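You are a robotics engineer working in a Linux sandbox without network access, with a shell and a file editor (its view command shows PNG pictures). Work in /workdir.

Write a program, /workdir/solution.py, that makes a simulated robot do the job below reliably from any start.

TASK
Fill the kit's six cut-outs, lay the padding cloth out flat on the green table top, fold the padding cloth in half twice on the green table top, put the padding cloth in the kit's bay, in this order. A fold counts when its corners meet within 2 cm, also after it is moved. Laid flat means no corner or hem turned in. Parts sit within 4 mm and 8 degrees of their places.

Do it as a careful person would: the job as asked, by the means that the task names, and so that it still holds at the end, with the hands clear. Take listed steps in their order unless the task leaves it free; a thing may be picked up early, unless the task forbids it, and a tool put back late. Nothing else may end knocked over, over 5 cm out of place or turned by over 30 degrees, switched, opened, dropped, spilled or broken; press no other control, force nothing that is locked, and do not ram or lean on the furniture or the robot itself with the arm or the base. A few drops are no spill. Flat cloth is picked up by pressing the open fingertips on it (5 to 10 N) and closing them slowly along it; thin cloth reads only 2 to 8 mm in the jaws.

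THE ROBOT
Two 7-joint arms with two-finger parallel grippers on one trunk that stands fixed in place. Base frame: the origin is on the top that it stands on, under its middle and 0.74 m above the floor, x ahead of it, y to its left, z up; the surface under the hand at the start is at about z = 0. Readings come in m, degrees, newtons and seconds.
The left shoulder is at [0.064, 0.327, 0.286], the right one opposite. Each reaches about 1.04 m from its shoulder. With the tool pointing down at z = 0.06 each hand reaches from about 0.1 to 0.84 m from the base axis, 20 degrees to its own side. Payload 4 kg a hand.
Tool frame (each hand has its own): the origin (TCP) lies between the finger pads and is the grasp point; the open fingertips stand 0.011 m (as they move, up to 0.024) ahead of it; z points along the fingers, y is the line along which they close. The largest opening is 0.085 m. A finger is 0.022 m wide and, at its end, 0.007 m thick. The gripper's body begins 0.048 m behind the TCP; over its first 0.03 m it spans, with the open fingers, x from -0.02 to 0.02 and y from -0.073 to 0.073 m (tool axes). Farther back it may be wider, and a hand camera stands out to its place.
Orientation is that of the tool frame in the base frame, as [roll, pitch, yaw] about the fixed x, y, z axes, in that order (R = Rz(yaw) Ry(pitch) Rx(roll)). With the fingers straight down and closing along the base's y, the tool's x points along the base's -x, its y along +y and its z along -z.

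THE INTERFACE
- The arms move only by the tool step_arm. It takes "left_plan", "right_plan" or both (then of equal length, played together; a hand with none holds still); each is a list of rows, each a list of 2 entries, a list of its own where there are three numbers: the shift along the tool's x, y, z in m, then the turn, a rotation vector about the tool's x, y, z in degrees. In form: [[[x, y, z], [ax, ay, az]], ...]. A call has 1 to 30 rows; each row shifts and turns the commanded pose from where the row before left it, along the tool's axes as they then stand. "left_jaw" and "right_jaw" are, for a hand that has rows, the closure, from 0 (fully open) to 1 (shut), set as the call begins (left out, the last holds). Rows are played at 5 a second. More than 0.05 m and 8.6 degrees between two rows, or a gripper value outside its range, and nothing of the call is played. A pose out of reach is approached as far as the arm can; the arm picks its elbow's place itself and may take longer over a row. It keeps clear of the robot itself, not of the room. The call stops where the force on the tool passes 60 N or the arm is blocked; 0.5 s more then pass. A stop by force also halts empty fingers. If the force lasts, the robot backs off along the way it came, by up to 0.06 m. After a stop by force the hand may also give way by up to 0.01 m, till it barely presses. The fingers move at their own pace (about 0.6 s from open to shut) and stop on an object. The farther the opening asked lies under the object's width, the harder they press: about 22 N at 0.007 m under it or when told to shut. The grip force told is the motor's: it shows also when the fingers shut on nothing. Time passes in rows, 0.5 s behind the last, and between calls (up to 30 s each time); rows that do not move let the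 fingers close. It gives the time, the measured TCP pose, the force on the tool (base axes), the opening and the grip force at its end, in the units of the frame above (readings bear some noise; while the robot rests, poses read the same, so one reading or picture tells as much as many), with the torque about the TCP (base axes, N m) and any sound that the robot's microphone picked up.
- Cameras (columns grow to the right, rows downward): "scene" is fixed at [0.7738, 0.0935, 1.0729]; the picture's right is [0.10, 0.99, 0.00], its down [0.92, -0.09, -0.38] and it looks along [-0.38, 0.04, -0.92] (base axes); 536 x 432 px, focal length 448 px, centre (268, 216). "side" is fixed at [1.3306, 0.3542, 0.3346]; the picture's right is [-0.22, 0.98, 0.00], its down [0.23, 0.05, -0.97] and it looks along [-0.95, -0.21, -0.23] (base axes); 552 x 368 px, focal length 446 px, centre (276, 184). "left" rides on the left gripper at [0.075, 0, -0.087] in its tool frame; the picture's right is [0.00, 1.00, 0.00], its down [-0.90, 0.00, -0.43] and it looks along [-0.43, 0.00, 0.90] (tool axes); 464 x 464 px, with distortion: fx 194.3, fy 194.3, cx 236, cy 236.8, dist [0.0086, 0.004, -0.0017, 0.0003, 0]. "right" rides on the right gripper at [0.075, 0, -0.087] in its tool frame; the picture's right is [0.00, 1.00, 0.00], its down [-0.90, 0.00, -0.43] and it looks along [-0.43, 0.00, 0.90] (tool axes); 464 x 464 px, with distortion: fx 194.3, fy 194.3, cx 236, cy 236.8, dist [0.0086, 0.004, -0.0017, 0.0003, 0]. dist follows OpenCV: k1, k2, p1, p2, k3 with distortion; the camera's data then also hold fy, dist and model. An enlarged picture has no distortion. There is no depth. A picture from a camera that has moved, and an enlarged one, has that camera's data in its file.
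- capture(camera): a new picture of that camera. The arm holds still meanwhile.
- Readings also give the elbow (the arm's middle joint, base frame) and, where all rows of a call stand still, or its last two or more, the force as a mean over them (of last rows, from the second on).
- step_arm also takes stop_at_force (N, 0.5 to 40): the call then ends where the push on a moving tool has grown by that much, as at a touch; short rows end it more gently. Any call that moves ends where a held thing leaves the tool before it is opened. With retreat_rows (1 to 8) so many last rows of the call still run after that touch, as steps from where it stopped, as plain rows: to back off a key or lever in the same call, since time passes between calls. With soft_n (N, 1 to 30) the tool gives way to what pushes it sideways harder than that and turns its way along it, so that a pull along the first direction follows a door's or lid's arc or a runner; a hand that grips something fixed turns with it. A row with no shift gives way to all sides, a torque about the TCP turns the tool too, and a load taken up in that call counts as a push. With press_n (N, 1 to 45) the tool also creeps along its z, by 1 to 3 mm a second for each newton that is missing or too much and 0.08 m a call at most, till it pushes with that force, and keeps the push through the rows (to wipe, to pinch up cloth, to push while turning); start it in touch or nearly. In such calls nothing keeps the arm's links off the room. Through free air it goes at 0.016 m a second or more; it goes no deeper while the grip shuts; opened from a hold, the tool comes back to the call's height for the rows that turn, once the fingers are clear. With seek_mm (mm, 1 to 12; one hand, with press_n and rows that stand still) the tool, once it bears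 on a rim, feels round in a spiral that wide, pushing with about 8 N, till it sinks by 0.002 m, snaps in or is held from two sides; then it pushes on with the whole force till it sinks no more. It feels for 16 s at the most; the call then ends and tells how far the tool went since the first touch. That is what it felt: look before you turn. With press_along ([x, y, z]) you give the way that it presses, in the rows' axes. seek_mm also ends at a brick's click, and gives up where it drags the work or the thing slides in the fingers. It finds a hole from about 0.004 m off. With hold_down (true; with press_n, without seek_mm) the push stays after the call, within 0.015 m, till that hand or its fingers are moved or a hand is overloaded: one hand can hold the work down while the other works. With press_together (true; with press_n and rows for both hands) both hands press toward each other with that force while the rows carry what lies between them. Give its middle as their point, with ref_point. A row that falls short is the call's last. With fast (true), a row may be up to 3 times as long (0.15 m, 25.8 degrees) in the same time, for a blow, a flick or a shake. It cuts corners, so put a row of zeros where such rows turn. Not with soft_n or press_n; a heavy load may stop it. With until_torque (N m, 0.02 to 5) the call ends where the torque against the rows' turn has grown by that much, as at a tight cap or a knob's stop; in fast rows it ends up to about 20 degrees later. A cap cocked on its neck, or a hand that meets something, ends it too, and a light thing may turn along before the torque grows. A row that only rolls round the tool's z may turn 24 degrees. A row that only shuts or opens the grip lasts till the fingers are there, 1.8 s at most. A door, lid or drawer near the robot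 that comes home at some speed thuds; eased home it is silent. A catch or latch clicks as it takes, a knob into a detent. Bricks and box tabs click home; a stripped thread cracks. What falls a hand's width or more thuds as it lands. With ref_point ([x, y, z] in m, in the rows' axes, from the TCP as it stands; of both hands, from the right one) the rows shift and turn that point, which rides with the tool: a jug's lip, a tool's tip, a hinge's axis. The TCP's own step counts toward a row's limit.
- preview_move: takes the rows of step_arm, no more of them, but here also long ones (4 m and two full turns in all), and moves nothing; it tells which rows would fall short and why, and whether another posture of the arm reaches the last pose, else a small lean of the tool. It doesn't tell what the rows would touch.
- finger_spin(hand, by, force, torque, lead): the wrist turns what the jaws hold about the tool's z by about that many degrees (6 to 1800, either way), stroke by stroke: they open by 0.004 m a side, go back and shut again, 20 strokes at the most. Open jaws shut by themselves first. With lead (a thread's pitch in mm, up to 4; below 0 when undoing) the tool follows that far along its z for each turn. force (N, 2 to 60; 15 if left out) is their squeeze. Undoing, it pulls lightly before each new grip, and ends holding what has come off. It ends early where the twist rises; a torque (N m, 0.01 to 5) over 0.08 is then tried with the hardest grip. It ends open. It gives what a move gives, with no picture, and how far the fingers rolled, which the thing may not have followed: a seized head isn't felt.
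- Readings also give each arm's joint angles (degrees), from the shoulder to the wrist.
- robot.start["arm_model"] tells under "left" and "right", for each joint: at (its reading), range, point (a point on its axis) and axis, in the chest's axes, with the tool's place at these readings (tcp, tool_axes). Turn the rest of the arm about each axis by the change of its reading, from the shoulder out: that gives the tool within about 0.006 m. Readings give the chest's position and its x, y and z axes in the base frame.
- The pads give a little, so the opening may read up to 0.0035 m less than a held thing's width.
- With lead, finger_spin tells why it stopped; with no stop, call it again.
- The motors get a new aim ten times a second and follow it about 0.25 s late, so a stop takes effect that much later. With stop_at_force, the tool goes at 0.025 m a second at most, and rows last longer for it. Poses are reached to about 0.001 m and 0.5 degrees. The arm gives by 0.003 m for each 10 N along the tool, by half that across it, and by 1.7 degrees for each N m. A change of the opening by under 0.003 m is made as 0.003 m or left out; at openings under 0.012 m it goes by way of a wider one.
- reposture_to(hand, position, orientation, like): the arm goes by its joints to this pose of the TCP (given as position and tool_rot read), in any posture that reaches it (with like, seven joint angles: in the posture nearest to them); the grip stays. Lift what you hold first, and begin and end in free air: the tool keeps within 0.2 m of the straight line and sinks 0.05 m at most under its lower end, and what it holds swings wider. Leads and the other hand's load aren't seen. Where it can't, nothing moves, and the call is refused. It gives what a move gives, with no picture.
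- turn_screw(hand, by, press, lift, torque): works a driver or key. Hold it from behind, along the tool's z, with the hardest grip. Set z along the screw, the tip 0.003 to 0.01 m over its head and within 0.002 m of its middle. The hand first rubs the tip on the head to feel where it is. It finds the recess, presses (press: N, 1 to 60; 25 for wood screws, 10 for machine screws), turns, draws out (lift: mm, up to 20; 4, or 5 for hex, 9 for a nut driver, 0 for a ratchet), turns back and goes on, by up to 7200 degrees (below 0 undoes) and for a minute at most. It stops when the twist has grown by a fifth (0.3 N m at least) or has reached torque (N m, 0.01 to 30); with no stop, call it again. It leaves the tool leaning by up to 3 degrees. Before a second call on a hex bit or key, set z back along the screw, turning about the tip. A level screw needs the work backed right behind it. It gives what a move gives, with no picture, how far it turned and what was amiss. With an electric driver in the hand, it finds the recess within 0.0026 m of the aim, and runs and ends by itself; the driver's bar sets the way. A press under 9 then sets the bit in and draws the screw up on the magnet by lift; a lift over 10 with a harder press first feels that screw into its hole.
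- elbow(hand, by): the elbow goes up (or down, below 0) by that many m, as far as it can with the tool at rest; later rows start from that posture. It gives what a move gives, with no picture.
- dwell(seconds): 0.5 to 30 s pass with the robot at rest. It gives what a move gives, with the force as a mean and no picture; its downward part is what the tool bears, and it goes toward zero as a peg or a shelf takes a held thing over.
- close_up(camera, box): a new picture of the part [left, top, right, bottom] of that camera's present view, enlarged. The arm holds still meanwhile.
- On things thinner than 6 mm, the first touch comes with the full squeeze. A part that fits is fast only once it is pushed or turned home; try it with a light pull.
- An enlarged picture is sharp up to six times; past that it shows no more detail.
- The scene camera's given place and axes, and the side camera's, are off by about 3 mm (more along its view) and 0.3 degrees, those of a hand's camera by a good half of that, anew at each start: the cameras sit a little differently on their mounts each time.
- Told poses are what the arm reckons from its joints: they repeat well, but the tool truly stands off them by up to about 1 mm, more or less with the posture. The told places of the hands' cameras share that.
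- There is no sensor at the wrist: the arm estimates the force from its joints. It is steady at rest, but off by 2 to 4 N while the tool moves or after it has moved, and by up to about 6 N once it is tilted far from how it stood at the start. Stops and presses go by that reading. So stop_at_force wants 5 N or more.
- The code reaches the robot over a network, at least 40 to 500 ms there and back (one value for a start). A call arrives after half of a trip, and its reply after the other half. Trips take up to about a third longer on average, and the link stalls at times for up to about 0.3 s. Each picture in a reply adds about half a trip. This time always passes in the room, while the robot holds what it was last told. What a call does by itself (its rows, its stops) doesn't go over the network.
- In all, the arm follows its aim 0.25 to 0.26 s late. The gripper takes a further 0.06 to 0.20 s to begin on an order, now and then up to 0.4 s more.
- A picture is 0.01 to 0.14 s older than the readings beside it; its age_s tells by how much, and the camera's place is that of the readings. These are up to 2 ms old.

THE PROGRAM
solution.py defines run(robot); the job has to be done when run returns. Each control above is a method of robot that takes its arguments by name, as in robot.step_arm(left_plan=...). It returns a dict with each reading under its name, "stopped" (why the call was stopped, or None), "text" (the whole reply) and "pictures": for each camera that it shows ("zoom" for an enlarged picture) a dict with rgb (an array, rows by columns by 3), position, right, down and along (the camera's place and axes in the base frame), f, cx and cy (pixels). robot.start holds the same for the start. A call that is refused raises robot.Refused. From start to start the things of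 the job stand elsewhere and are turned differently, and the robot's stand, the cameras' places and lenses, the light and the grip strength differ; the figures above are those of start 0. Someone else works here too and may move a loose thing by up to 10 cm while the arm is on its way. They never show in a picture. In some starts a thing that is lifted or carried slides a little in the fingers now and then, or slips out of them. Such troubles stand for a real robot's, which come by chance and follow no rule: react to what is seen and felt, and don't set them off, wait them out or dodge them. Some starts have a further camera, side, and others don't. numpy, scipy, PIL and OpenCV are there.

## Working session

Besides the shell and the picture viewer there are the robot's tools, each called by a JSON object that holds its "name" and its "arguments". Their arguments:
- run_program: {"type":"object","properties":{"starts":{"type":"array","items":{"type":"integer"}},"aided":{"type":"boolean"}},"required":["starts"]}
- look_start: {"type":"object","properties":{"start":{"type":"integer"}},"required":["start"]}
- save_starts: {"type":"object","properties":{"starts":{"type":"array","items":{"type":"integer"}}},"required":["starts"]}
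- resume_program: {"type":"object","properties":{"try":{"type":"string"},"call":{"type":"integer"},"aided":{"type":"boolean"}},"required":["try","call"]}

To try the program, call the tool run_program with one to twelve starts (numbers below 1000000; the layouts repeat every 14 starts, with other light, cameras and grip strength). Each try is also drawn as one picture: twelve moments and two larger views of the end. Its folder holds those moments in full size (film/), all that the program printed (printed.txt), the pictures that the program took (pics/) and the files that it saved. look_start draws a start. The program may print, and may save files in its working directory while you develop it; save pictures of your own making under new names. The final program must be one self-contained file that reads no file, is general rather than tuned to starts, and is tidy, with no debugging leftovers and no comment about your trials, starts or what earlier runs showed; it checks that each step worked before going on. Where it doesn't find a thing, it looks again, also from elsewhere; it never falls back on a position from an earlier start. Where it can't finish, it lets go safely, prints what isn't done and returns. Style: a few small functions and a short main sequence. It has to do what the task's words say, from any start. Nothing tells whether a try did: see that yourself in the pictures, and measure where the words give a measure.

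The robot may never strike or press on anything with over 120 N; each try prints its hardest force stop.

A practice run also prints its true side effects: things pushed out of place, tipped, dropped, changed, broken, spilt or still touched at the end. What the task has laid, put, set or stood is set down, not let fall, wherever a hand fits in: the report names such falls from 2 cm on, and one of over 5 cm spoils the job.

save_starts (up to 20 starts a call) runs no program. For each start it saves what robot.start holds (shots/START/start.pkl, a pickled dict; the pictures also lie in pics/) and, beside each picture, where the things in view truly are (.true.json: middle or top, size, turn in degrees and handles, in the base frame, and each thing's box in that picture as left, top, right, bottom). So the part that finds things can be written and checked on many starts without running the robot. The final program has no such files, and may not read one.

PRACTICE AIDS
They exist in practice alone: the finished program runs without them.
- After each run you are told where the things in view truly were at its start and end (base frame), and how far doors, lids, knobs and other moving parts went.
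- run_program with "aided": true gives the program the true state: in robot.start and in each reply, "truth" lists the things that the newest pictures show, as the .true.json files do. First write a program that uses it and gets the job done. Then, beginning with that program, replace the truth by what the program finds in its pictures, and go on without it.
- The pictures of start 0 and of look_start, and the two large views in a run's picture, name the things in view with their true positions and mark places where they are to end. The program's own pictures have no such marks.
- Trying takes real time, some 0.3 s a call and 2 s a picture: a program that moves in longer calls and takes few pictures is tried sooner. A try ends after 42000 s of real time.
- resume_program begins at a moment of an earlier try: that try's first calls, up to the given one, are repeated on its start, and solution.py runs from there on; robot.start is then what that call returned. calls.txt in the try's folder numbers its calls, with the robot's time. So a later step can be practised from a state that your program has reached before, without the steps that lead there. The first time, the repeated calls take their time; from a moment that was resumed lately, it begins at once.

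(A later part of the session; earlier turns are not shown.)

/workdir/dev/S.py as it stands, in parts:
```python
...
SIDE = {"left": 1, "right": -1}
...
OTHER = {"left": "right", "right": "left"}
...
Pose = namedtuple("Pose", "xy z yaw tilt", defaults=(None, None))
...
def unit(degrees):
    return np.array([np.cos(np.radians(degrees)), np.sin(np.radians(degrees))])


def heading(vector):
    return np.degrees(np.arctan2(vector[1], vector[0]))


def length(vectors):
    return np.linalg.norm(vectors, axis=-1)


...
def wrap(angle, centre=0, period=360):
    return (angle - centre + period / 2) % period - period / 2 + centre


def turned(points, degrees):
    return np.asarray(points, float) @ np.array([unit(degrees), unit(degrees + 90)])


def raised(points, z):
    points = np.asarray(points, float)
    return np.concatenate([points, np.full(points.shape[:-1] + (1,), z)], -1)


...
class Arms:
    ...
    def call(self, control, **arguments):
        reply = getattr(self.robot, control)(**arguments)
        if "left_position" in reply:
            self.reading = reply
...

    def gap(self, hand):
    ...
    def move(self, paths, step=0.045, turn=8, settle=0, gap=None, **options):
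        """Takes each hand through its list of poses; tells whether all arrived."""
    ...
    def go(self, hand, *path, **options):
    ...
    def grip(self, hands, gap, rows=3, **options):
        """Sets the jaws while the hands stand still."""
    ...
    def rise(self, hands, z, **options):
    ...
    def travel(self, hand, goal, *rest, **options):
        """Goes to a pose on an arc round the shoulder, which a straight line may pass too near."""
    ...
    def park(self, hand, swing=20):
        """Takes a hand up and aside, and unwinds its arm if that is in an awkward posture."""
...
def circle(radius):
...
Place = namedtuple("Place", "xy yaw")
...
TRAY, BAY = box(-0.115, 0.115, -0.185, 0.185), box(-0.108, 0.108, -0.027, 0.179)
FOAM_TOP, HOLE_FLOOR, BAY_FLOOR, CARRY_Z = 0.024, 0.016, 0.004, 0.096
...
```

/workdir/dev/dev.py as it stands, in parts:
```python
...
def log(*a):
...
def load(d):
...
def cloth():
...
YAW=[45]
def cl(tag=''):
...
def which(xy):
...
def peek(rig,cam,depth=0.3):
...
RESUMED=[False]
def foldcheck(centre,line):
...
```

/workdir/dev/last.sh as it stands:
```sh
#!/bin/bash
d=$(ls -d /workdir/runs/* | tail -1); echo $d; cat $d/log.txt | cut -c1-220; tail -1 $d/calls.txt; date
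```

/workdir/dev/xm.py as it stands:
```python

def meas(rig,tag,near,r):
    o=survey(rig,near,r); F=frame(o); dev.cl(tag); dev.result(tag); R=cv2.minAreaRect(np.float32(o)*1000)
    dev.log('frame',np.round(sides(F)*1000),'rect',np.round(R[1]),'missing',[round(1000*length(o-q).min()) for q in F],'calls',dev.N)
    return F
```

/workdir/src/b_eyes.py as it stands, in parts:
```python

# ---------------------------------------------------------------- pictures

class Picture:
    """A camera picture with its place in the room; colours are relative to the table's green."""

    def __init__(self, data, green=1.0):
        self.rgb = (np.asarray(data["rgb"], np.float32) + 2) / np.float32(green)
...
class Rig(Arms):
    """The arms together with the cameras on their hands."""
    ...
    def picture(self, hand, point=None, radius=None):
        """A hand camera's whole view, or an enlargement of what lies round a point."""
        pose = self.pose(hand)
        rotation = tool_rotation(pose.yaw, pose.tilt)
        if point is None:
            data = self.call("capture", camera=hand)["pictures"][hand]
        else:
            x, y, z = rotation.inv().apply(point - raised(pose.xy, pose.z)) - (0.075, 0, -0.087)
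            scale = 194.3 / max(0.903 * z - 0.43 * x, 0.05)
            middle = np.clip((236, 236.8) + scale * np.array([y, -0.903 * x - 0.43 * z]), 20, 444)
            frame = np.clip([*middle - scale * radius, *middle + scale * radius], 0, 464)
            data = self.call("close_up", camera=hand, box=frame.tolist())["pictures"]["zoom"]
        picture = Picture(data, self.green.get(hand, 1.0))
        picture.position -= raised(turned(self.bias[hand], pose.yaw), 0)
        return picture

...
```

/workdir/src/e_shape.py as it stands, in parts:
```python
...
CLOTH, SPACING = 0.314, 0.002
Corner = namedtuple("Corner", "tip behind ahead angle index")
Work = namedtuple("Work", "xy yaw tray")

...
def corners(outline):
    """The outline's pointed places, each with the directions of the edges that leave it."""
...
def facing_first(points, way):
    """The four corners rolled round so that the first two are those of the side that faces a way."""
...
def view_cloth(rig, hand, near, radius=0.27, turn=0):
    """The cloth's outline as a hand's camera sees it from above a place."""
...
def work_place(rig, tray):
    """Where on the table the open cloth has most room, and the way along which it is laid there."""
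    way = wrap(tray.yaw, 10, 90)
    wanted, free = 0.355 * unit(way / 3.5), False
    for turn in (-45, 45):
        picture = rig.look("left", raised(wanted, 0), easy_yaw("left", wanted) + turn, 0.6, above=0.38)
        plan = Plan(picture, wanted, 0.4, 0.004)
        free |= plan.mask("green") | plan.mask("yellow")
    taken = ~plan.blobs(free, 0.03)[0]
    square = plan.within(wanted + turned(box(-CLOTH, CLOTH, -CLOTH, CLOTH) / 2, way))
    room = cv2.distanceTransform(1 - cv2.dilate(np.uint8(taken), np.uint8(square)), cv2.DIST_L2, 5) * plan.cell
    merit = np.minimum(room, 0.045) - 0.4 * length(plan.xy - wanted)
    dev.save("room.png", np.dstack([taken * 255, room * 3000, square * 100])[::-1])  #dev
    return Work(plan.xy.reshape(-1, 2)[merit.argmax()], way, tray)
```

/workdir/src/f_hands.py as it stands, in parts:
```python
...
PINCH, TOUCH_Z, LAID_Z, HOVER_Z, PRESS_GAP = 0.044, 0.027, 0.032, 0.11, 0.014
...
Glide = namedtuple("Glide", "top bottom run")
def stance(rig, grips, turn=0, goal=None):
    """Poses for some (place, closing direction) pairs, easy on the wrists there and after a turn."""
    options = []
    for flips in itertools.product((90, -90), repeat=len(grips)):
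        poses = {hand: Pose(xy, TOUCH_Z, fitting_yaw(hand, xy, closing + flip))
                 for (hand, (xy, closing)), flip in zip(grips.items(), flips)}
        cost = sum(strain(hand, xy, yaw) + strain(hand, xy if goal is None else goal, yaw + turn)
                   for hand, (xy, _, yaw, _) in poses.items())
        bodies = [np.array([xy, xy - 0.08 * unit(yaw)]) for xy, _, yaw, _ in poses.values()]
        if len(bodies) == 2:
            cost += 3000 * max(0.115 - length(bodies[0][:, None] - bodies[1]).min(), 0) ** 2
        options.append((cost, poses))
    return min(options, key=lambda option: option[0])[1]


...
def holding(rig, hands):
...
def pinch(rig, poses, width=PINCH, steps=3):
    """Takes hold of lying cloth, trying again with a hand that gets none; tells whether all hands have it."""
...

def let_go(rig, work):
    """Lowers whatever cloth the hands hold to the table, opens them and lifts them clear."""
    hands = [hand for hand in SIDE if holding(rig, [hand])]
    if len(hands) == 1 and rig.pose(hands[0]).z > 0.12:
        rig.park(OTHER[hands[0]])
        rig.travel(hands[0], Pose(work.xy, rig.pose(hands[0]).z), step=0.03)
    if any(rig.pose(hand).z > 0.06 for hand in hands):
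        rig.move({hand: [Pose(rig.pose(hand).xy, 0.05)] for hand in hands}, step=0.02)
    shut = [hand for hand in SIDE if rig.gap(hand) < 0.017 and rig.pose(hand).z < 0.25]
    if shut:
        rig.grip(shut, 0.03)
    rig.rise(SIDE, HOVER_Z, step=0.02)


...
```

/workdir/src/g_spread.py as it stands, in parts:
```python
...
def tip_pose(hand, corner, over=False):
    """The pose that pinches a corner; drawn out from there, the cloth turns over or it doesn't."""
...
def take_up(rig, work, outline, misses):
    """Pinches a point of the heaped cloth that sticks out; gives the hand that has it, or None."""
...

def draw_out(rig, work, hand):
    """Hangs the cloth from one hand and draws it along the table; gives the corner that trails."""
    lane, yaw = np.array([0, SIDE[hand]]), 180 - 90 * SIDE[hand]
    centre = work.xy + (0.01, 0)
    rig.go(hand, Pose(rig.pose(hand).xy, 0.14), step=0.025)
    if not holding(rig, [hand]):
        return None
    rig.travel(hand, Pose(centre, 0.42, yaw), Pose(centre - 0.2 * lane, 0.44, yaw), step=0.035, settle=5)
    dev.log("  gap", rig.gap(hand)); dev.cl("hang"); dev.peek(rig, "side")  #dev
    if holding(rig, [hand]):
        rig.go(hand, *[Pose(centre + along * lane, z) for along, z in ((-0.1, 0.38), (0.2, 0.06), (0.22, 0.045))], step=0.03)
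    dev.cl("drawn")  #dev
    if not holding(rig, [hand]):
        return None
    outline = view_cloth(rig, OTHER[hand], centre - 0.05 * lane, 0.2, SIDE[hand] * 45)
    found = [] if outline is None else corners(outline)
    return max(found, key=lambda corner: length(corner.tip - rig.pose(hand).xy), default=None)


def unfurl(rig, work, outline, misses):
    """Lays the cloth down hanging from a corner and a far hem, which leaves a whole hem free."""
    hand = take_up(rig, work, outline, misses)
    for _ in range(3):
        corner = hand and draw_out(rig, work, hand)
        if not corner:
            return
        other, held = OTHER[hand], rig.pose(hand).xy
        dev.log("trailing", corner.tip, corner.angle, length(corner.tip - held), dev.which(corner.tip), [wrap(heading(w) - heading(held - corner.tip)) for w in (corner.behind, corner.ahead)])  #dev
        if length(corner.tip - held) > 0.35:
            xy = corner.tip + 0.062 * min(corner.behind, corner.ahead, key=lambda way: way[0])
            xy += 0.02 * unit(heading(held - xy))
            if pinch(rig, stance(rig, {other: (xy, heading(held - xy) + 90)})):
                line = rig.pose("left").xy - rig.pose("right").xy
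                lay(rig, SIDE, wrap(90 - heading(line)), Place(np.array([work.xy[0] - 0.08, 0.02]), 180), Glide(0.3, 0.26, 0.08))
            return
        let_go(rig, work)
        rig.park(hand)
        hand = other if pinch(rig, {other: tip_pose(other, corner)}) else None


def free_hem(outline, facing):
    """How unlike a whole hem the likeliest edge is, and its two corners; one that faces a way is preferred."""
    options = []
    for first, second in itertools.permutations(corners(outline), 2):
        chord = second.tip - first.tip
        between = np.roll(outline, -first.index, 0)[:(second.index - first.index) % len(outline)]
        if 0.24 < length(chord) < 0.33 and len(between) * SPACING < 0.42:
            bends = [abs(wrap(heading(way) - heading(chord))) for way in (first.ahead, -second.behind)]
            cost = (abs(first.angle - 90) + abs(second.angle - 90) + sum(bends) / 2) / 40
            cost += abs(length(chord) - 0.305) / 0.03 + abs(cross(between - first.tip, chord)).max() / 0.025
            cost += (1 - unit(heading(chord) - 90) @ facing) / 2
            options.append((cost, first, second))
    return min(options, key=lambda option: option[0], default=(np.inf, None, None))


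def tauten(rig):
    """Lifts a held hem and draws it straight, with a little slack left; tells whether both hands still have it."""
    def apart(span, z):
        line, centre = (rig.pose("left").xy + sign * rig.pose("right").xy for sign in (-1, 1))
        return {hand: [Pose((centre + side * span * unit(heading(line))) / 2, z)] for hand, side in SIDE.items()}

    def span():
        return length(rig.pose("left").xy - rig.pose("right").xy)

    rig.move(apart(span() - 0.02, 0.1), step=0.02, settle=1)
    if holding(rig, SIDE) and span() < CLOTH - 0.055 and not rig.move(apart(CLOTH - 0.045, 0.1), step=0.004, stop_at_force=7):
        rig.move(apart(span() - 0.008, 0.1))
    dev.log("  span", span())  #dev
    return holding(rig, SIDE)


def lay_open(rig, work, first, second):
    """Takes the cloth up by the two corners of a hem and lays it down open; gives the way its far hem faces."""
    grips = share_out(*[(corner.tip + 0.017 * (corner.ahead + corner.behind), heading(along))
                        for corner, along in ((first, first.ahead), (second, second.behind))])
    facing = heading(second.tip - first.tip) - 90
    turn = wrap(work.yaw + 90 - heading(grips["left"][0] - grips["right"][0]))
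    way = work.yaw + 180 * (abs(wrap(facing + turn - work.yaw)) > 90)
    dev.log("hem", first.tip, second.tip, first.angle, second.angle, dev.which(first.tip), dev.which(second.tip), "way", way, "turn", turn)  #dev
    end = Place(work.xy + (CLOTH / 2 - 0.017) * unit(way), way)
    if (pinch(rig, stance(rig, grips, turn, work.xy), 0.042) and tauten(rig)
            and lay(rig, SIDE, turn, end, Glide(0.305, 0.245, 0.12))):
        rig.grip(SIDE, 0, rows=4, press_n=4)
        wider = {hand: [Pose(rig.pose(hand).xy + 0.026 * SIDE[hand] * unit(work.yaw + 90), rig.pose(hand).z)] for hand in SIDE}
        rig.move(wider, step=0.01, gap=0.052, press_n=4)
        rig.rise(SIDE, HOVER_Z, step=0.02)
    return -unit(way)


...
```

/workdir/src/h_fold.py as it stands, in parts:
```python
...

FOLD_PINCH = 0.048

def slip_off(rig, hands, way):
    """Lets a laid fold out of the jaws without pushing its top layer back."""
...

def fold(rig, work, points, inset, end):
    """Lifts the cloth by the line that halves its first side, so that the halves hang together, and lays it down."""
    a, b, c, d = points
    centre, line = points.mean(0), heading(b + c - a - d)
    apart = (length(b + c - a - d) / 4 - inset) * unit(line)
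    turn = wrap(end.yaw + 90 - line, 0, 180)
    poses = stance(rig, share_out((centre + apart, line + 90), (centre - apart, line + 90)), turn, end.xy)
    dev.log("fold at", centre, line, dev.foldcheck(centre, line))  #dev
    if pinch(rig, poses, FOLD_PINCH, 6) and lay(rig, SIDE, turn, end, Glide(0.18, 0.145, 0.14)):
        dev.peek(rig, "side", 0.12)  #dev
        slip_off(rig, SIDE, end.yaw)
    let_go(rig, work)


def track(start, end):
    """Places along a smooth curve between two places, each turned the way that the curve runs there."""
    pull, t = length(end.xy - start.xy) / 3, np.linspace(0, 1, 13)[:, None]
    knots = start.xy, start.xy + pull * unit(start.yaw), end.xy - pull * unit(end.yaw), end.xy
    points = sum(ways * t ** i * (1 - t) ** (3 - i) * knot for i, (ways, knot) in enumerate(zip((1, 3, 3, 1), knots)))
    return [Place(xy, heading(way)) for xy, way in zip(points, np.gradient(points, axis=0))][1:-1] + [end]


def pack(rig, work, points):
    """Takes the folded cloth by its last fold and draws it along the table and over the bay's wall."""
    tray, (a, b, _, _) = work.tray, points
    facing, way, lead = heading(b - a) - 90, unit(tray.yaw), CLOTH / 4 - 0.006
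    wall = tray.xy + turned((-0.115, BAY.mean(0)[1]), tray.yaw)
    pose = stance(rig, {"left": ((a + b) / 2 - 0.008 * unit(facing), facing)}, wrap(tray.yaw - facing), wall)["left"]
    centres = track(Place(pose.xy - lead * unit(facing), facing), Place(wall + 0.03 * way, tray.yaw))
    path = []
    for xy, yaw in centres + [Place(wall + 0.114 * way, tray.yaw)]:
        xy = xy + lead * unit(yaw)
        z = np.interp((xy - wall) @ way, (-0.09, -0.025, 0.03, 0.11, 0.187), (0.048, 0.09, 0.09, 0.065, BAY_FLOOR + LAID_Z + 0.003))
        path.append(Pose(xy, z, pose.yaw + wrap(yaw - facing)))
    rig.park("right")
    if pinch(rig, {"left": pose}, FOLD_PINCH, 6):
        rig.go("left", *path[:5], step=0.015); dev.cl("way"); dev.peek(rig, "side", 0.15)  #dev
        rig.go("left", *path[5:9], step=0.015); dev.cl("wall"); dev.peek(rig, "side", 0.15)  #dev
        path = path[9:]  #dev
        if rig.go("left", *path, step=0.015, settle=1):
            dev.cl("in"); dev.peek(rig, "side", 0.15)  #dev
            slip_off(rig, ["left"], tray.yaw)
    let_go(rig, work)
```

```bash
cd /workdir && dev/last.sh | grep -v pressed; python3 dev/vw.py 5 300 cloth,peek '067_*@1:'
```

```text
/workdir/runs/067_start12
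  888   # flat (464 -352 3) (151 -351 8) (153 -39 13) (465 -42 10) open 0.98 top 0.013 sides [313 312 311 310] diag [441 440]
  888 RESULT flat max 441
  888 frame [317. 317. 314. 313.] rect [320. 319.] missing [0 3 2 2] calls [6]
  888 fold at [0.3573 0.0761] -134.9 -0.1444 [n [-154. -151.  160.  157.] e [-157.  156.  153. -158.]]
  918   pinched [[left 0.0035 2.1 0.0256 [0.4547 0.1726] 225.4] [right 0.0024 15.7 0.0258 [ 0.2618 -0.0208] 224.9]]
  918   # pinched (463 -340 2) (150 -337 8) (153 -59 13) (467 -64 10) open 0.9 top 0.018 sides [313 278 313 277] diag [419 418]
  924   # hang (456 -448 31) (142 -429 34) (146 -408 38) (454 -421 33) open 0.09 top 0.19 sides [315 22 308 26] diag [312 312]
  928   # edge (457 -448 -77) (145 -446 -78) (147 -416 -74) (457 -430 -76) open 0.24 top 0.041 sides [313 31 310 18] diag [312 312]
  932   # laid (456 -320 9) (143 -320 12) (140 -318 1) (455 -318 5) open 0.48 top 0.023 sides [313 11 315 5] diag [316 313]
  936   # released (456 -320 10) (143 -320 12) (140 -318 1) (455 -318 5) open 0.52 top 0.012 sides [313 11 315 5] diag [316 313]
  952   # fold1 (456 -320 10) (143 -320 12) (140 -318 1) (455 -318 5) open 0.52 top 0.012 sides [313 11 315 5] diag [316 313]
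  952 RESULT fold1 [5 11]
  952 frame [320. 161. 318. 160.] rect [322. 164.] missing [3 3 1 1] calls [38]
  952 fold at [0.3861 0.0371] 135 -89.98 [n [ 157. -156. -159.  156.] e [-73. -73. -71. -71.]]
  962    short right 0.01491 [ 0.4329 -0.0098  0.062 ] 315 at [  0.4442  -0.0192   0.0641 314.6468   5.6198  -6.6779] [28.2 42.5 -8.3 94.4 -4.3 44.3 103.3]
  965    stopped: stopped in row 4 (left hand): the force on the tool passed its limit at 78 N (the readings are from after the stop) (hand on the o
  985   # fold2 (456 -320 10) (143 -320 12) (140 -318 1) (455 -318 5) open 0.52 top 0.012 sides [313 11 315 5] diag [316 313]
  985 RESULT fold2 max 316
  985 frame [319. 161. 319. 160.] rect [321. 163.] missing [3 3 0 1] calls [53]
 1005   pinched [[left 0.0024 23.5 0.026 [0.4926 0.1425] 135.1]]
 1005   # pinched (479 -309 1) (165 -320 12) (161 -318 1) (474 -303 1) open 0.51 top 0.018 sides [314 12 314 7] diag [318 310]
 1008   # way (561 -186 60) (294 -324 7) (216 -307 1) (525 -290 7) open 0.52 top 0.079 sides [305 80 309 122] diag [370 233]
 1010   # wall (617 -139 55) (350 -275 7) (269 -255 1) (527 -257 38) open 0.49 top 0.078 sides [304 83 260 149] diag [371 180]
 1014   # in (735 -188 5) (438 -202 8) (373 -152 1) (574 -229 18) open 0.48 top 0.036 sides [297 83 216 167] diag [365 139]
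 1018   # released (736 -192 5) (441 -202 8) (375 -151 1) (576 -229 18) open 0.49 top 0.036 sides [296 83 216 165] diag [364 138]
 1028   # bay (736 -192 5) (441 -202 8) (375 -151 1) (576 -229 18) open 0.49 top 0.036 sides [296 83 216 165] diag [364 138]
 1028 RESULT bay max 364
 1028 frame [388. 102. 307. 195.] rect [362. 178.] missing [58 5 4 6] calls [82]
542 1028.5 s close_up
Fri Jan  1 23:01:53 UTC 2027
```

View /workdir/dev/m1.png

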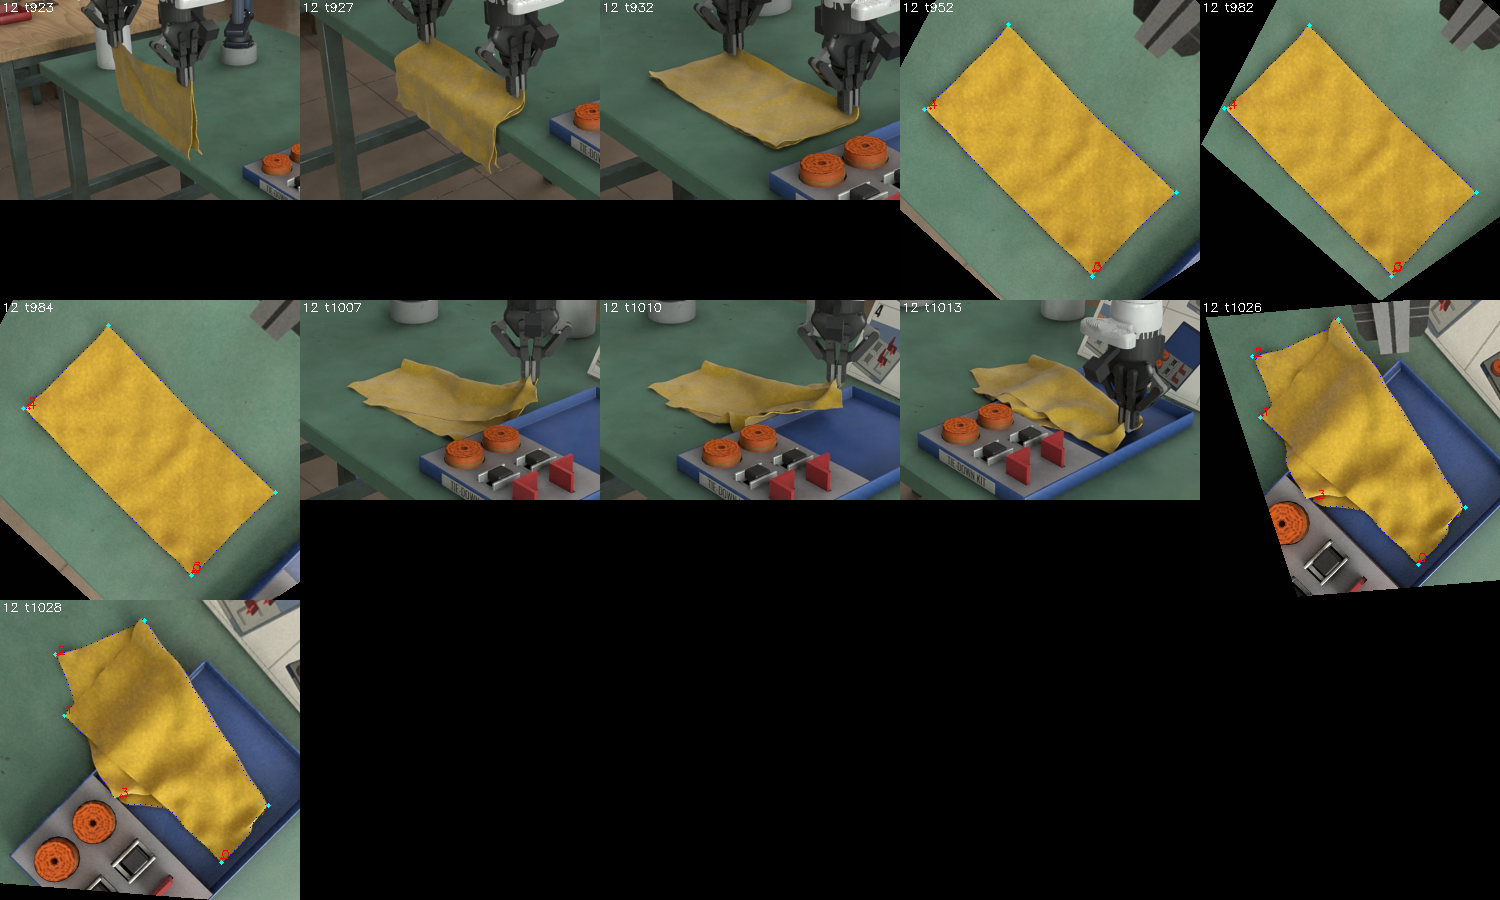

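```bash
cd /workdir && grep -h stopped runs/067_start12/log.txt runs/064_start12/log.txt; python3 - <<'EOF'
import pickle,numpy as np
s=pickle.load(open('/workdir/shots/0/start.pkl','rb'))
m=s['arm_model']
for h in('left','right'):
    a=m[h]; J=a['joints'] if isinstance(a,dict) and 'joints' in a else a
    print(h,[j['range'] for j in J] if isinstance(J,list) else a)
EOF
sed -n 505,525p runs/067_start12/calls.txt; tail -c 600 runs/067_start12/printed.txt
```

```text
  965    stopped: stopped in row 4 (left hand): the force on the tool passed its limit at 78 N (the readings are from after the stop) (hand on the o
  963    stopped: stopped in row 5 (right hand): the force on the tool passed its limit at 62 N (the readings are from after the stop) (hand on the 
left {'at': [123.55, -44.53, 71.93, 92.61, 42.68, 100.61, 131.52], 'range': [[-175.0, 175.0], [-126.0, 126.0], [-175.0, 175.0], [2.0, 145.0], [-175.0, 175.0], [-117.0, 117.0], [-175.0, 175.0]], 'point': [[0.06, 0.33, -0.1283], [0.0645, 0.327, 0.0], [0.1513, 0.4465, 0.15], [0.2288, 0.5669, 0.3042], [0.3606, 0.4111, 0.347], [0.4296, 0.333, 0.3666], [0.4294, 0.3328, 0.1991]], 'axis': [[0.0, 0.0, -1.0], [0.8334, -0.5527, 0.0], [0.3876, 0.5844, 0.7129], [0.6331, 0.3934, -0.6667], [0.6517, -0.7356, 0.1848], [0.7486, 0.6631, -0.0005], [0.0, -0.0008, -1.0]], 'slides': [False, False, False, False, False, False, False], 'tcp': [0.4294, 0.3326, 0.0571], 'tool_axes': [[-1.0, -0.0002, 0.0], [-0.0002, 1.0, -0.0008], [0.0, -0.0008, -1.0]]}
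right {'at': [16.66, 23.22, -23.02, 79.66, 9.06, 78.93, 140.24], 'range': [[-175.0, 175.0], [-126.0, 126.0], [-175.0, 175.0], [2.0, 145.0], [-175.0, 175.0], [-117.0, 117.0], [-175.0, 175.0]], 'point': [[0.06, -0.33, -0.1283], [0.0615, -0.3351, 0.0], [0.1428, -0.3175, 0.1934], [0.2184, -0.2887, 0.3877], [0.3718, -0.153, 0.3487], [0.4517, -0.0864, 0.3284], [0.4516, -0.0863, 0.1609]], 'axis': [[0.0, 0.0, 1.0], [-0.2866, 0.958, 0.0], [-0.3777, -0.113, -0.919], [-0.6081, 0.7788, 0.1541], [-0.7547, -0.6273, 0.1919], [-0.6393, 0.769, -0.0004], [-0.0004, 0.0002, 1.0]], 'slides': [False, False, False, False, False, False, False], 'tcp': [0.4517, -0.0864, 0.0189], 'tool_axes': [[-1.0, 0.0003, -0.0004], [0.0003, 1.0, -0.0002], [0.0004, -0.0002, -1.0]]}
505 964.6 s step_arm
506 969.6 s step_arm
507 971.5 s step_arm
508 975.6 s step_arm
509 978.5 s step_arm
510 982.7 s step_arm
511 982.9 s close_up
512 984.6 s step_arm
513 984.8 s close_up
514 985.9 s step_arm
515 988.3 s step_arm
516 991.0 s step_arm
517 992.3 s step_arm
518 994.0 s step_arm
519 995.3 s step_arm
520 996.6 s step_arm
521 998.1 s step_arm
522 999.4 s step_arm
523 1000.7 s step_arm
524 1002.4 s step_arm
525 1003.3 s step_arm
```

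```bash
cd /workdir && grep -hE " gaps? " runs/06[03]_*/log.txt | grep -oE "0\.[0-9]+|-?0\b" | sort | uniq -c | sort -k2 | awk '{printf "%s:%s ",$2,$1}'; echo; grep -E "stopped" runs/06[03]_*/log.txt | sed -E 's/log.txt://; s/runs.//' | cut -c1-170 | head -20; for s in 0 1 2 3 4 5 7 8 9 10 12 13; do awk -v s=$s '/CLOTH/{f=1} f&&/ pinched \[/{p++} f&&/# hang/{h++} END{print s,"pinches",p,"hangs",h}' runs/063_start$s/log.txt; done | paste -sd' '; grep -nE " gaps? .*(\[|\s)0(\.000[0-9])?(\]|\s|$)" runs/06[03]_*/log.txt | cut -c1-120
```

```text
0:23 0.0016:3 0.0017:3 0.002:35 0.0021:5 0.0022:3 0.0023:15 0.0024:49 0.0025:23 0.0027:5 0.0028:9 0.0029:21 0.0031:4 0.0032:32 0.0033:9 0.0035:11 0.0036:14 0.0037:1 0.004:7 0.0041:5 0.0043:1 0.0044:7 0.0045:5 0.0047:2 0.0048:1 0.0052:1 0.0053:2 0.0055:1 0.0059:1 0.006:2 0.0061:1 0.0064:1 0.0065:2 0.0072:1 0.0077:2 0.0081:1 0.0088:1 0.01:4 0.0105:1 0.0108:2 0.0109:1 0.0116:1 0.0123:1 
060_start1/  103    stopped: stopped in row 6 (left hand): the held thing left the tool; the commanded pose is now the measured one
060_start10/  110    stopped: stopped in row 12 (right hand): the held thing left the tool; the commanded pose is now the measured one
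060_start10/  411    stopped: stopped in row 3 (right hand): the force on the tool passed its limit at 75 N (the readings are from after the stop) (hand on the 
060_start12/  466    stopped: stopped in row 11 (right hand): the held thing left the tool; the commanded pose is now the measured one
060_start13/   94    stopped: stopped in row 5 (right hand): the held thing left the tool; the commanded pose is now the measured one
060_start13/  454    stopped: stopped in row 5 (right hand): the arm was blocked (hand on the other arm); the commanded pose is now the measured one
060_start3/  905    stopped: stopped in row 13 (right hand): the held thing left the tool; the commanded pose is now the measured one
060_start4/  273    stopped: stopped in row 3 (right hand): the force on the tool passed its limit at 163 N (the readings are from after the stop); the command
060_start5/  589    stopped: stopped in row 2 (left hand): the held thing left the tool; the commanded pose is now the measured one
060_start5/  710    stopped: stopped in row 4 (right hand): the force on the tool passed its limit at 66 N (the readings are from after the stop) (hand on the 
060_start5/  712    stopped: stopped in row 5 (right hand): the arm was blocked (hand on the other arm); the commanded pose is now the measured one
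060_start6/  196    stopped: stopped in row 11 (right hand): the held thing left the tool; the commanded pose is now the measured one
060_start6/  396    stopped: stopped in row 1 (left hand): the held thing left the tool; the commanded pose is now the measured one
060_start6/  728    stopped: stopped in row 2 (left hand): the force on the tool passed its limit at 69 N (the readings are from after the stop) (hand on the o
060_start6/  729    stopped: stopped in row 4 (left hand): the force on the tool passed its limit at 86 N (the readings are from after the stop) (hand on the o
060_start6/  796    stopped: stopped in row 4 (left hand): the force on the tool passed its limit at 64 N (the readings are from after the stop) (hand on the o
060_start6/  798    stopped: stopped in row 4 (left hand): the force on the tool passed its limit at 85 N (the readings are from after the stop) (hand on the o
060_start7/  440    stopped: stopped in row 2 (right hand): the force on the tool passed its limit at 64 N (the readings are from after the stop) (hand on the 
060_start7/  442    stopped: stopped in row 4 (right hand): the force on the tool passed its limit at 70 N (the readings are from after the stop) (hand on the 
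060_start9/  487    stopped: stopped in row 3 (right hand): the force on the tool passed its limit at 74 N (the readings are from after the stop) (hand on the 
0 pinches 7 hangs 6 1 pinches 8 hangs 5 2 pinches 5 hangs 5 3 pinches 12 hangs 10 4 pinches 20 hangs 16 5 pinches 11 hangs 11 7 pinches 15 hangs 9 8 pinches 27 hangs 22 9 pinches 9 hangs 6 10 pinches 16 hangs 14 12 pinches 15 hangs 14 13 pinches 13 hangs 12
runs/063_start12/log.txt:105:  460   gaps [0 0.0024]
```

```bash
cd /workdir && grep -E "left the tool" runs/063_*/log.txt | sed -E 's/log.txt://; s/runs.//' | cut -c1-80; for s in 0 1 2 3 4 5 7 8 9 10 12 13; do echo -n "$s:$(grep CLOTH runs/063_start$s/log.txt | awk '{print $1}') "; done; echo; for s in 12 3 5 6; do grep -B7 -A2 "left the tool" runs/060_start$s/log.txt | tail -9 | sed -E 's/ +/ /g; s/open.*//' | cut -c1-120; echo; done; sed -n 98,108p runs/063_start12/log.txt | cut -c1-150
```

```text
063_start0/  294    stopped: stopped in row 11 (left hand): the held thing left 
063_start0/  322    stopped: stopped in row 2 (left hand): the held thing left t
063_start0/  441    stopped: stopped in row 1 (left hand): the held thing left t
063_start10/  120    stopped: stopped in row 14 (left hand): the held thing left
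063_start10/  240    stopped: stopped in row 6 (left hand): the held thing left 
063_start12/  165    stopped: stopped in row 3 (left hand): the held thing left 
063_start12/  460    stopped: stopped in row 2 (left hand): the held thing left 
063_start12/  644    stopped: stopped in row 3 (right hand): the held thing left
063_start3/  440    stopped: stopped in row 3 (left hand): the held thing left t
063_start3/  874    stopped: stopped in row 3 (left hand): the held thing left t
063_start4/  575    stopped: stopped in row 4 (right hand): the held thing left 
063_start5/  273    stopped: stopped in row 9 (left hand): the held thing left t
063_start7/  227    stopped: stopped in row 2 (left hand): the held thing left t
0:398 1:262 2:321 3:403 4:263 5:387 7:297 8:292 9:292 10:410 12:276 13:370 
 428 hem cost 1.618
 428 hem [0.4884 0.0304] [0.3044 0.2265] 84.72 90 c3@37mm c2@17mm way 45 turn 2.169
 454 pinched [[left 0.0068 4.9 [0.3063 0.2017] 228.1] [right 0.0077 17 [0.4636 0.0332] 223.1]]
 454 # pinched (80 -247 1) (291 -150 1) (371 -71 8) (345 -301 25) 
 463 gaps [0.0077 0.0088]
 463 # hang (29 -286 39) (112 -58 45) (139 -68 298) (110 -318 312) 
 466 stopped: stopped in row 11 (right hand): the held thing left the tool; the commanded pose is now the measured one
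 466 # laid (120 -271 1) (221 -63 1) (281 -57 168) (273 -222 16) 
 481 reposture left [-175.5 -39 -117.2 55.6 -34.7 101.8 44.1]

 864 hem cost 1.264
 864 hem [0.5103 0.1417] [0.2312 0.1582] 90.05 91.95 c2@3mm c3@28mm way 0 turn -87.11
 892 pinched [[left 0.0032 23.4 [0.2501 0.1368] 262.6] [right 0.004 7.5 [0.483 0.1294] 263.8]]
 892 # pinched (206 -155 1) (484 -170 4) (485 144 7) (261 136 1) 
 901 gaps [0.0036 0.0032]
 901 # hang (127 153 57) (139 -116 43) (158 -121 286) (133 112 289) 
 905 stopped: stopped in row 13 (right hand): the held thing left the tool; the commanded pose is now the measured one
 905 # laid (134 192 1) (277 -81 3) (203 74 8) (336 140 129) 
 928 # SURVEY 3 area 0.41 (135 192 1) (277 -81 3) (205 74 7) (351 147 11) 

 553 pinched [[right 0.0105 23.8 [0.3567 0.0851] 270.9]]
 553 # pinched (296 -188 8) (335 -279 11) (355 -66 1) (403 -98 15) 
 568 gap 0.0105
 568 # hang (433 -71 405) (441 22 195) (501 -91 34) (425 -52 149) 
 575 # drawn (142 -351 7) (244 -227 5) (441 -122 1) (295 -187 1) 
 578 trailing [0.4325 0.2195] 122.1 0.369 c2@35mm [39.81 -82.3]
 589 stopped: stopped in row 2 (left hand): the held thing left the tool; the commanded pose is now the measured one
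 595 pinched [[left 0 19.3 [0.3612 0.2034] 88.4]]
 595 # pinched (141 -352 8) (243 -228 5) (442 -122 1) (294 -187 1) 

 355 again [-3.9016 -2.6976] [0.7122 0.9737]
 360 grip 0.0048 0.3164 [[ -2.3 -18.1 20.1] 0]
 385 study left guard [0.296 0.072] 89.9 [[0.2938 0.0753] 199.7] [0.7916 0.9079]
 388 study left guard [0.2938 0.0753] 19.66 [[0.294 0.0758] 199.6] [0.8341 0.9737]
 390 again [-0.9163 -0.1878] [0.5383 0.7895]
 394 grip 0.0048 -0.7687 [[ 5. -17.6 20.3] 0]
 396 stopped: stopped in row 1 (left hand): the held thing left the tool; the commanded pose is now the measured one
 396 hole None [0.0001097 0]
 404 hole [[-0.2953 -5.1527] 89.93] [0.6709 0.9359]

  402   # laid (365 -62 1) (336 -247 3) (71 -305 9) (358 -308 11) open 0.46 top 0.03 sides [187 271 286 246] diag [381 66]
  424   # SURVEY 1 area 0.46 (376 -61 1) (336 -247 2) (64 -302 4) (358 -308 11) open 0.47 top 0.031 sides [190 277 294 248] diag [394 66]
  424 hem cost 1.723
  424 hem [0.4755 0.0352] [0.2948 0.2486] 99.23 81.49 c3@4mm c0@29mm way 45 turn 4.562
  452   pinched [[left 0.0117 22.6 [0.2997 0.2192] 220.5] [right 0.0033 5.7 [0.4505 0.0404] 217.1]]
  452   # pinched (375 -61 24) (334 -247 8) (65 -303 4) (354 -292 21) open 0.46 top 0.03 sides [191 275 290 232] diag [393 51]
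  460    stopped: stopped in row 2 (left hand): the held thing left the tool; the commanded pose is now the measured one
  460   gaps [0 0.0024]
  460   # hang (96 -344 10) (134 -375 12) (23 -349 50) (124 -325 297) open 0.14 top 0.303 sides [49 120 268 289] diag [83 290]
  460   # laid (139 -308 10) (134 -364 11) (25 -317 49) (123 -324 297) open 0.15 top 0.303 sides [57 124 267 288] diag [121 289]
  467 reposture left [-175.6 -39.1 -116.6 55.7 -35.7 101.9 44.4]
```

```bash
cd /workdir && python3 - <<'EOF'
import cv2,glob,numpy as np
T=[]
for s in (0,1,2,3,4,5,7,8,9,10,12,13):
    im=cv2.imread(f'runs/063_start{s}/room.png'); cv2.putText(im,str(s),(3,14),0,0.5,(255,255,255)); T.append(im)
cv2.imwrite('dev/m1.png',np.vstack([np.hstack(T[:6]),np.hstack(T[6:])]))
EOF
grep -h " work " runs/063_*/log.txt | cut -c1-60 | paste -sd' '
```

```text
  406 work [[0.3461 0.079 ] 45] variant 1   268 work [[0.3501 0.071 ] 45] variant 0   416 work [[0.3461 0.079 ] 45] variant 1   284 work [[0.3461 0.079 ] 45] variant 1   377 work [[0.355 0.   ] 0] variant 1   329 work [[0.3461 0.079 ] 45] variant 1   410 work [[0.331 0.   ] 0] variant 1   269 work [[0.3461 0.079 ] 45] variant 0   395 work [[0.3461 0.079 ] 45] variant 1   305 work [[0.3461 0.079 ] 45] variant 1   300 work [[0.3461 0.079 ] 45] variant 0   300 work [[0.3461 0.079 ] 45] variant 1
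```

View /workdir/dev/m1.png

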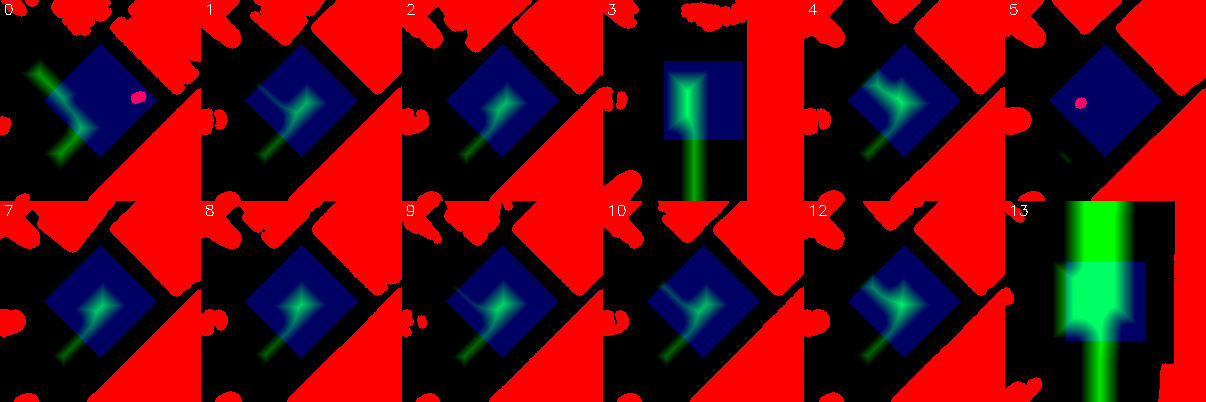

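```bash
cd /workdir && python3 - <<'EOF'
import re
def sub(f,a,b):
    s=open(f).read(); assert s.count(a)==1,(f,a,s.count(a)); open(f,'w').write(s.replace(a,b))
def between(f,a,b,new):
    s=open(f).read(); i=s.index(a); j=s.index(b,i) if b else len(s); open(f,'w').write(s[:i]+new+s[j:])
between('src/b_eyes.py','            x, y, z = rotation.inv().apply(point','            data = self.call("close_up"','''            x, y, z = (rotation.inv().apply(point + raised(circle(radius), 0) - raised(pose.xy, pose.z)) - CAMERA).T
            rim = (236, 236.8) + 194.3 * (np.array([y, -0.903 * x - 0.43 * z]) / np.maximum(0.903 * z - 0.43 * x, 0.03)).T
            frame = np.r_[np.clip(rim.min(0), 0, 424), np.clip(rim.max(0), 40, 464)]
''')
sub('src/b_eyes.py','''# ---------------------------------------------------------------- pictures

''','''# ---------------------------------------------------------------- pictures

CAMERA = (0.075, 0, -0.087)


''')
sub('src/e_shape.py','Work = namedtuple("Work", "xy yaw tray")','Work = namedtuple("Work", "xy yaw edge tray")')
sub('src/e_shape.py','"""Where on the table the open cloth has most room, and the way along which it is laid there."""','"""Where the open cloth has most room, the way along which it is laid there, and the table\'s edge nearby."""')
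sub('src/e_shape.py','''    return Work(plan.xy.reshape(-1, 2)[merit.argmax()], way, tray)''','''    xy = plan.xy.reshape(-1, 2)[merit.argmax()]
    out, along = np.moveaxis(turned(plan.xy - xy, 90 - tray.yaw), -1, 0)
    rim = np.median([out[~taken & (abs(along - lane) < 0.004)].max() for lane in np.linspace(-0.15, 0.1, 7)])
    return Work(xy, way, Place(xy + turned((rim, -0.045), tray.yaw - 90), tray.yaw + 90), tray)''')
between('src/f_hands.py','        bodies = [np.array','        options.append((cost, poses))','''        if len(poses) == 2:
            cameras = [xy - CAMERA[0] * unit(yaw) for xy, _, yaw, _ in poses.values()]
            cost += np.interp(length(cameras[0] - cameras[1]), (0.08, 0.11, 0.25), (500, 2, 0))
''')
between('src/f_hands.py','def let_go','',"" ) if False else None
between('src/f_hands.py','def let_go',None,'''def apart(rig, span, z):
    """The moves that bring the two hands to a span and a height."""
    line, centre = (rig.pose("left").xy + sign * rig.pose("right").xy for sign in (-1, 1))
    return {hand: [Pose((centre + side * span * unit(heading(line))) / 2, z)] for hand, side in SIDE.items()}


def hand_span(rig):
    return length(rig.pose("left").xy - rig.pose("right").xy)


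def let_go(rig, work):
    """Lowers whatever cloth the hands hold to the table, opens them and takes them clear of it and each other."""
    hands = [hand for hand in SIDE if holding(rig, [hand])]
    if hands and min(rig.pose(hand).z for hand in hands) > 0.06:
        if hand_span(rig) > 0.4 and len(hands) == 1:
            rig.park(OTHER[hands[0]])
        together = SIDE if hand_span(rig) < 0.4 else hands
        carry(rig, together, [(work.xy, rig.pose(hands[0]).z, 0), (work.xy, 0.05, 0)], step=0.02)
    shut = [hand for hand in SIDE if rig.gap(hand) < 0.017 and rig.pose(hand).z < 0.25]
    if shut:
        rig.grip(shut, 0.03)
    rig.rise(SIDE, HOVER_Z, step=0.02)
    if hand_span(rig) < 0.22:
        rig.move(apart(rig, 0.24, HOVER_Z + 0.02))


def carry(rig, hands, stops, **options):
    """Moves hands as one through some (place, height, turn) stops; tells whether they got there with the cloth."""
    held = {hand: rig.pose(hand) for hand in hands}
    centre = np.mean([pose.xy for pose in held.values()], 0)
    paths = {hand: [Pose(xy + turned(pose.xy - centre, turn), z, pose.yaw + turn) for xy, z, turn in stops]
             for hand, pose in held.items()}
    rig.move(paths, **options)
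    return holding(rig, hands) and all(length(rig.pose(hand).xy - paths[hand][-1].xy) < 0.04 for hand in hands)


def hang(rig, goal, high, turn):
    """Lifts the cloth with both hands till it hangs, and turns it on its way to a place."""
    centre, z = (rig.pose("left").xy + rig.pose("right").xy) / 2, rig.pose("left").z
    early = min(0.3, 0.25 * high / length(goal - centre))
    stops = [(centre + (goal - centre) * early * share, max(high * share, z), 0) for share in (0.5, 1)]
    stops += [(centre + (goal - centre) * (early + (1 - early) * share), high, turn * share) for share in (0.25, 0.5, 0.75, 1)]
    done = carry(rig, SIDE, stops, step=0.01 + high / 18, settle=4)
    dev.log("  gaps", [rig.gap(h) for h in SIDE]); dev.cl("hang"); dev.peek(rig, "side", high)  #dev
    return done


def lay(rig, turn, end, glide):
    """Hangs the held cloth, turns it, and draws it down flat up to a place."""
    way = unit(end.yaw)
    low = end.xy - 0.95 * (glide.bottom - LAID_Z) * way
    draw = [(low - glide.run * way, glide.top, 0), (low, glide.bottom, 0), (end.xy - 0.01 * way, LAID_Z + 0.012, 0), (end.xy, LAID_Z, 0)]
    done = hang(rig, draw[0][0], glide.top + 0.02, turn) and carry(rig, SIDE, draw, step=0.03, settle=1)
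    dev.cl("laid")  #dev
    return done
''')
between('src/g_spread.py','def draw_out','def free_hem','''def draw_out(rig, work, hand):
    """Hangs the cloth from one hand and draws it along the table; gives the corner that trails."""
    lane, yaw = np.array([0, SIDE[hand]]), 180 - 90 * SIDE[hand]
    centre = work.xy * (0.96, 0.6)
    rig.go(hand, Pose(rig.pose(hand).xy, 0.14), step=0.025)
    if not holding(rig, [hand]):
        return None
    rig.travel(hand, Pose(centre, 0.42, yaw), Pose(centre - 0.265 * lane, 0.44, yaw), step=0.035, settle=5)
    dev.log("  gap", rig.gap(hand)); dev.cl("hang"); dev.peek(rig, "side")  #dev
    if holding(rig, [hand]):
        course = (-0.26, 0.415), (0.005, 0.29), (0.245, 0.06), (0.26, 0.045)
        rig.go(hand, *[Pose(centre + along * lane, z) for along, z in course], step=0.03)
    dev.cl("drawn")  #dev
    if not holding(rig, [hand]):
        return None
    outline = view_cloth(rig, OTHER[hand], centre - 0.05 * lane, 0.2, SIDE[hand] * 45)
    found = [] if outline is None else corners(outline)
    return max(found, key=lambda corner: length(corner.tip - rig.pose(hand).xy), default=None)


def tauten(rig, longest):
    """Lifts the cloth between the hands and draws it straight, with a little slack; tells whether both still have it."""
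    rig.move(apart(rig, min(hand_span(rig) - 0.02, longest), 0.1), step=0.02, settle=1)
    if holding(rig, SIDE) and hand_span(rig) < longest - 0.01 and not rig.move(apart(rig, longest, 0.1), step=0.004, stop_at_force=7):
        rig.move(apart(rig, hand_span(rig) - 0.008, 0.1))
    dev.log("  span", hand_span(rig))  #dev
    return holding(rig, SIDE)


def unfurl(rig, work, outline, misses):
    """Lays the cloth down hanging from a corner and a far hem, which leaves a whole hem free."""
    hand = take_up(rig, work, outline, misses)
    for enough in (0.35, 0.32, 0.29):
        corner = hand and draw_out(rig, work, hand)
        if not corner:
            return
        other, held = OTHER[hand], rig.pose(hand).xy
        dev.log("trailing", corner.tip, corner.angle, length(corner.tip - held), dev.which(corner.tip), [wrap(heading(w) - heading(held - corner.tip)) for w in (corner.behind, corner.ahead)])  #dev
        if length(corner.tip - held) > enough:
            xy = corner.tip + 0.062 * min(corner.behind, corner.ahead, key=lambda way: way[0])
            xy += 0.02 * unit(heading(held - xy))
            if pinch(rig, stance(rig, {other: (xy, heading(held - xy) + 90)})) and tauten(rig, 0.33):
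                line = rig.pose("left").xy - rig.pose("right").xy
                lay(rig, wrap(90 - heading(line)), Place(np.array([work.xy[0] - 0.08, 0.02]), 180), Glide(0.3, 0.26, 0.08))
            return
        let_go(rig, work)
        rig.park(hand)
        hand = other if pinch(rig, {other: tip_pose(other, corner)}) else None


''')
between('src/g_spread.py','def tauten(rig):','def lay_open','')
sub('src/g_spread.py','''0.042) and tauten(rig)
            and lay(rig, SIDE, turn,''','''0.042) and tauten(rig, CLOTH - 0.045)
            and lay(rig, turn,''')
between('src/h_fold.py','def fold(',None,'''def track(start, end):
    """Where the folded edge goes, and how far it has turned, as the cloth's middle follows a smooth curve."""
    pull, t = length(end.xy - start.xy) / 3, np.linspace(0, 1, 13)[:, None]
    knots = start.xy, start.xy + pull * unit(start.yaw), end.xy - pull * unit(end.yaw), end.xy
    points = sum(ways * t ** i * (1 - t) ** (3 - i) * knot for i, (ways, knot) in enumerate(zip((1, 3, 3, 1), knots)))
    yaws = [*heading(np.gradient(points, axis=0).T)[1:-1], end.yaw]
    return [(xy + LEAD * unit(yaw), wrap(yaw - start.yaw)) for xy, yaw in zip(points[1:], yaws)]


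def fold(rig, work, points, inset, end):
    """Lifts the cloth by its middle line, so that the halves hang together, and draws it up over the table's edge."""
    a, b, c, d = points
    centre, edge = points.mean(0), work.edge
    line = wrap(heading(b + c - a - d), edge.yaw - 45, 180)
    offset = (length(b + c - a - d) / 4 - inset) * unit(line)
    turn, beyond = edge.yaw - 90 - line, edge.xy - 0.03 * unit(edge.yaw)
    poses = stance(rig, {hand: (centre + side * offset, line + 90) for hand, side in SIDE.items()}, turn, edge.xy)
    dev.log("fold at", centre, line, turn, dev.foldcheck(centre, line))  #dev
    stops = [(beyond, 0.05, 0)] + [(xy, 0.05, by) for xy, by in track(edge, end)]
    stops[-1] = stops[-1][0], LAID_Z, stops[-1][2]
    if pinch(rig, poses, FOLD_PINCH, 6) and hang(rig, beyond, 0.2, turn) and carry(rig, SIDE, stops, step=0.015, settle=1):
        dev.cl("laid"); dev.peek(rig, "side", 0.12)  #dev
        slip_off(rig, SIDE, end.yaw)
    let_go(rig, work)


def pack(rig, work, points):
    """Takes the folded cloth by its last fold and draws it along the table and over the bay's wall."""
    tray, (a, b, _, _) = work.tray, points
    facing, way = heading(b - a) - 90, unit(tray.yaw)
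    xy, wall = (a + b) / 2 - 0.008 * unit(facing), tray.xy + turned((-0.115, BAY.mean(0)[1]), tray.yaw)
    turn = wrap(tray.yaw - facing)
    course = track(Place(xy - LEAD * unit(facing), facing), Place(wall + 0.03 * way, tray.yaw)) + [(wall + 0.187 * way, turn)]
    heights = (-0.09, -0.025, 0.03, 0.11, 0.187), (0.048, 0.09, 0.09, 0.065, BAY_FLOOR + LAID_Z + 0.003)
    stops = [(place, np.interp((place - wall) @ way, *heights), by) for place, by in course]
    rig.park("right")
    if pinch(rig, stance(rig, {"left": (xy, facing)}, turn, wall), FOLD_PINCH, 6) and carry(rig, ["left"], stops, step=0.015, settle=1):
        dev.cl("in"); dev.peek(rig, "side", 0.15)  #dev
        slip_off(rig, ["left"], tray.yaw)
    let_go(rig, work)
''')
sub('src/h_fold.py','FOLD_PINCH = 0.048','FOLD_PINCH, LEAD = 0.048, CLOTH / 4 - 0.006')
EOF
sed -i 's/\[:130\])/[:200])/' dev/dev.py
cat dev/xm.py > dev/x16.py; cat >> dev/x16.py <<'EOF'
def run(robot):
    rig=Rig(robot); dev.RESUMED[0]=True; dev.YAW[0]=45
    tray=Place(np.array([0.594,0.311]),45); rig.park('right'); rig.park('left'); work=work_place(rig,tray); dev.log(work, turned(work.edge.xy,-45))
    F=meas(rig,'flat',work.xy,0.27); edge=work.edge
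    end=Place(work.xy,(edge.yaw+20)//90*90)
    fold(rig,work,facing_first(F,edge.yaw),0.021,end)
    F=meas(rig,'fold1',end.xy,0.22)
    way=end.yaw+90; end=Place(edge.xy+0.13*unit(edge.yaw),edge.yaw)
    fold(rig,work,facing_first(F,way),0.014,end)
    F=meas(rig,'fold2',end.xy,0.17)
    pack(rig,work,facing_first(F,end.yaw)); F=meas(rig,'bay',tray.xy+turned(BAY.mean(0),tray.yaw),0.17)
EOF
dev/build.sh dev/x16.py
```

```text
(no output)
```

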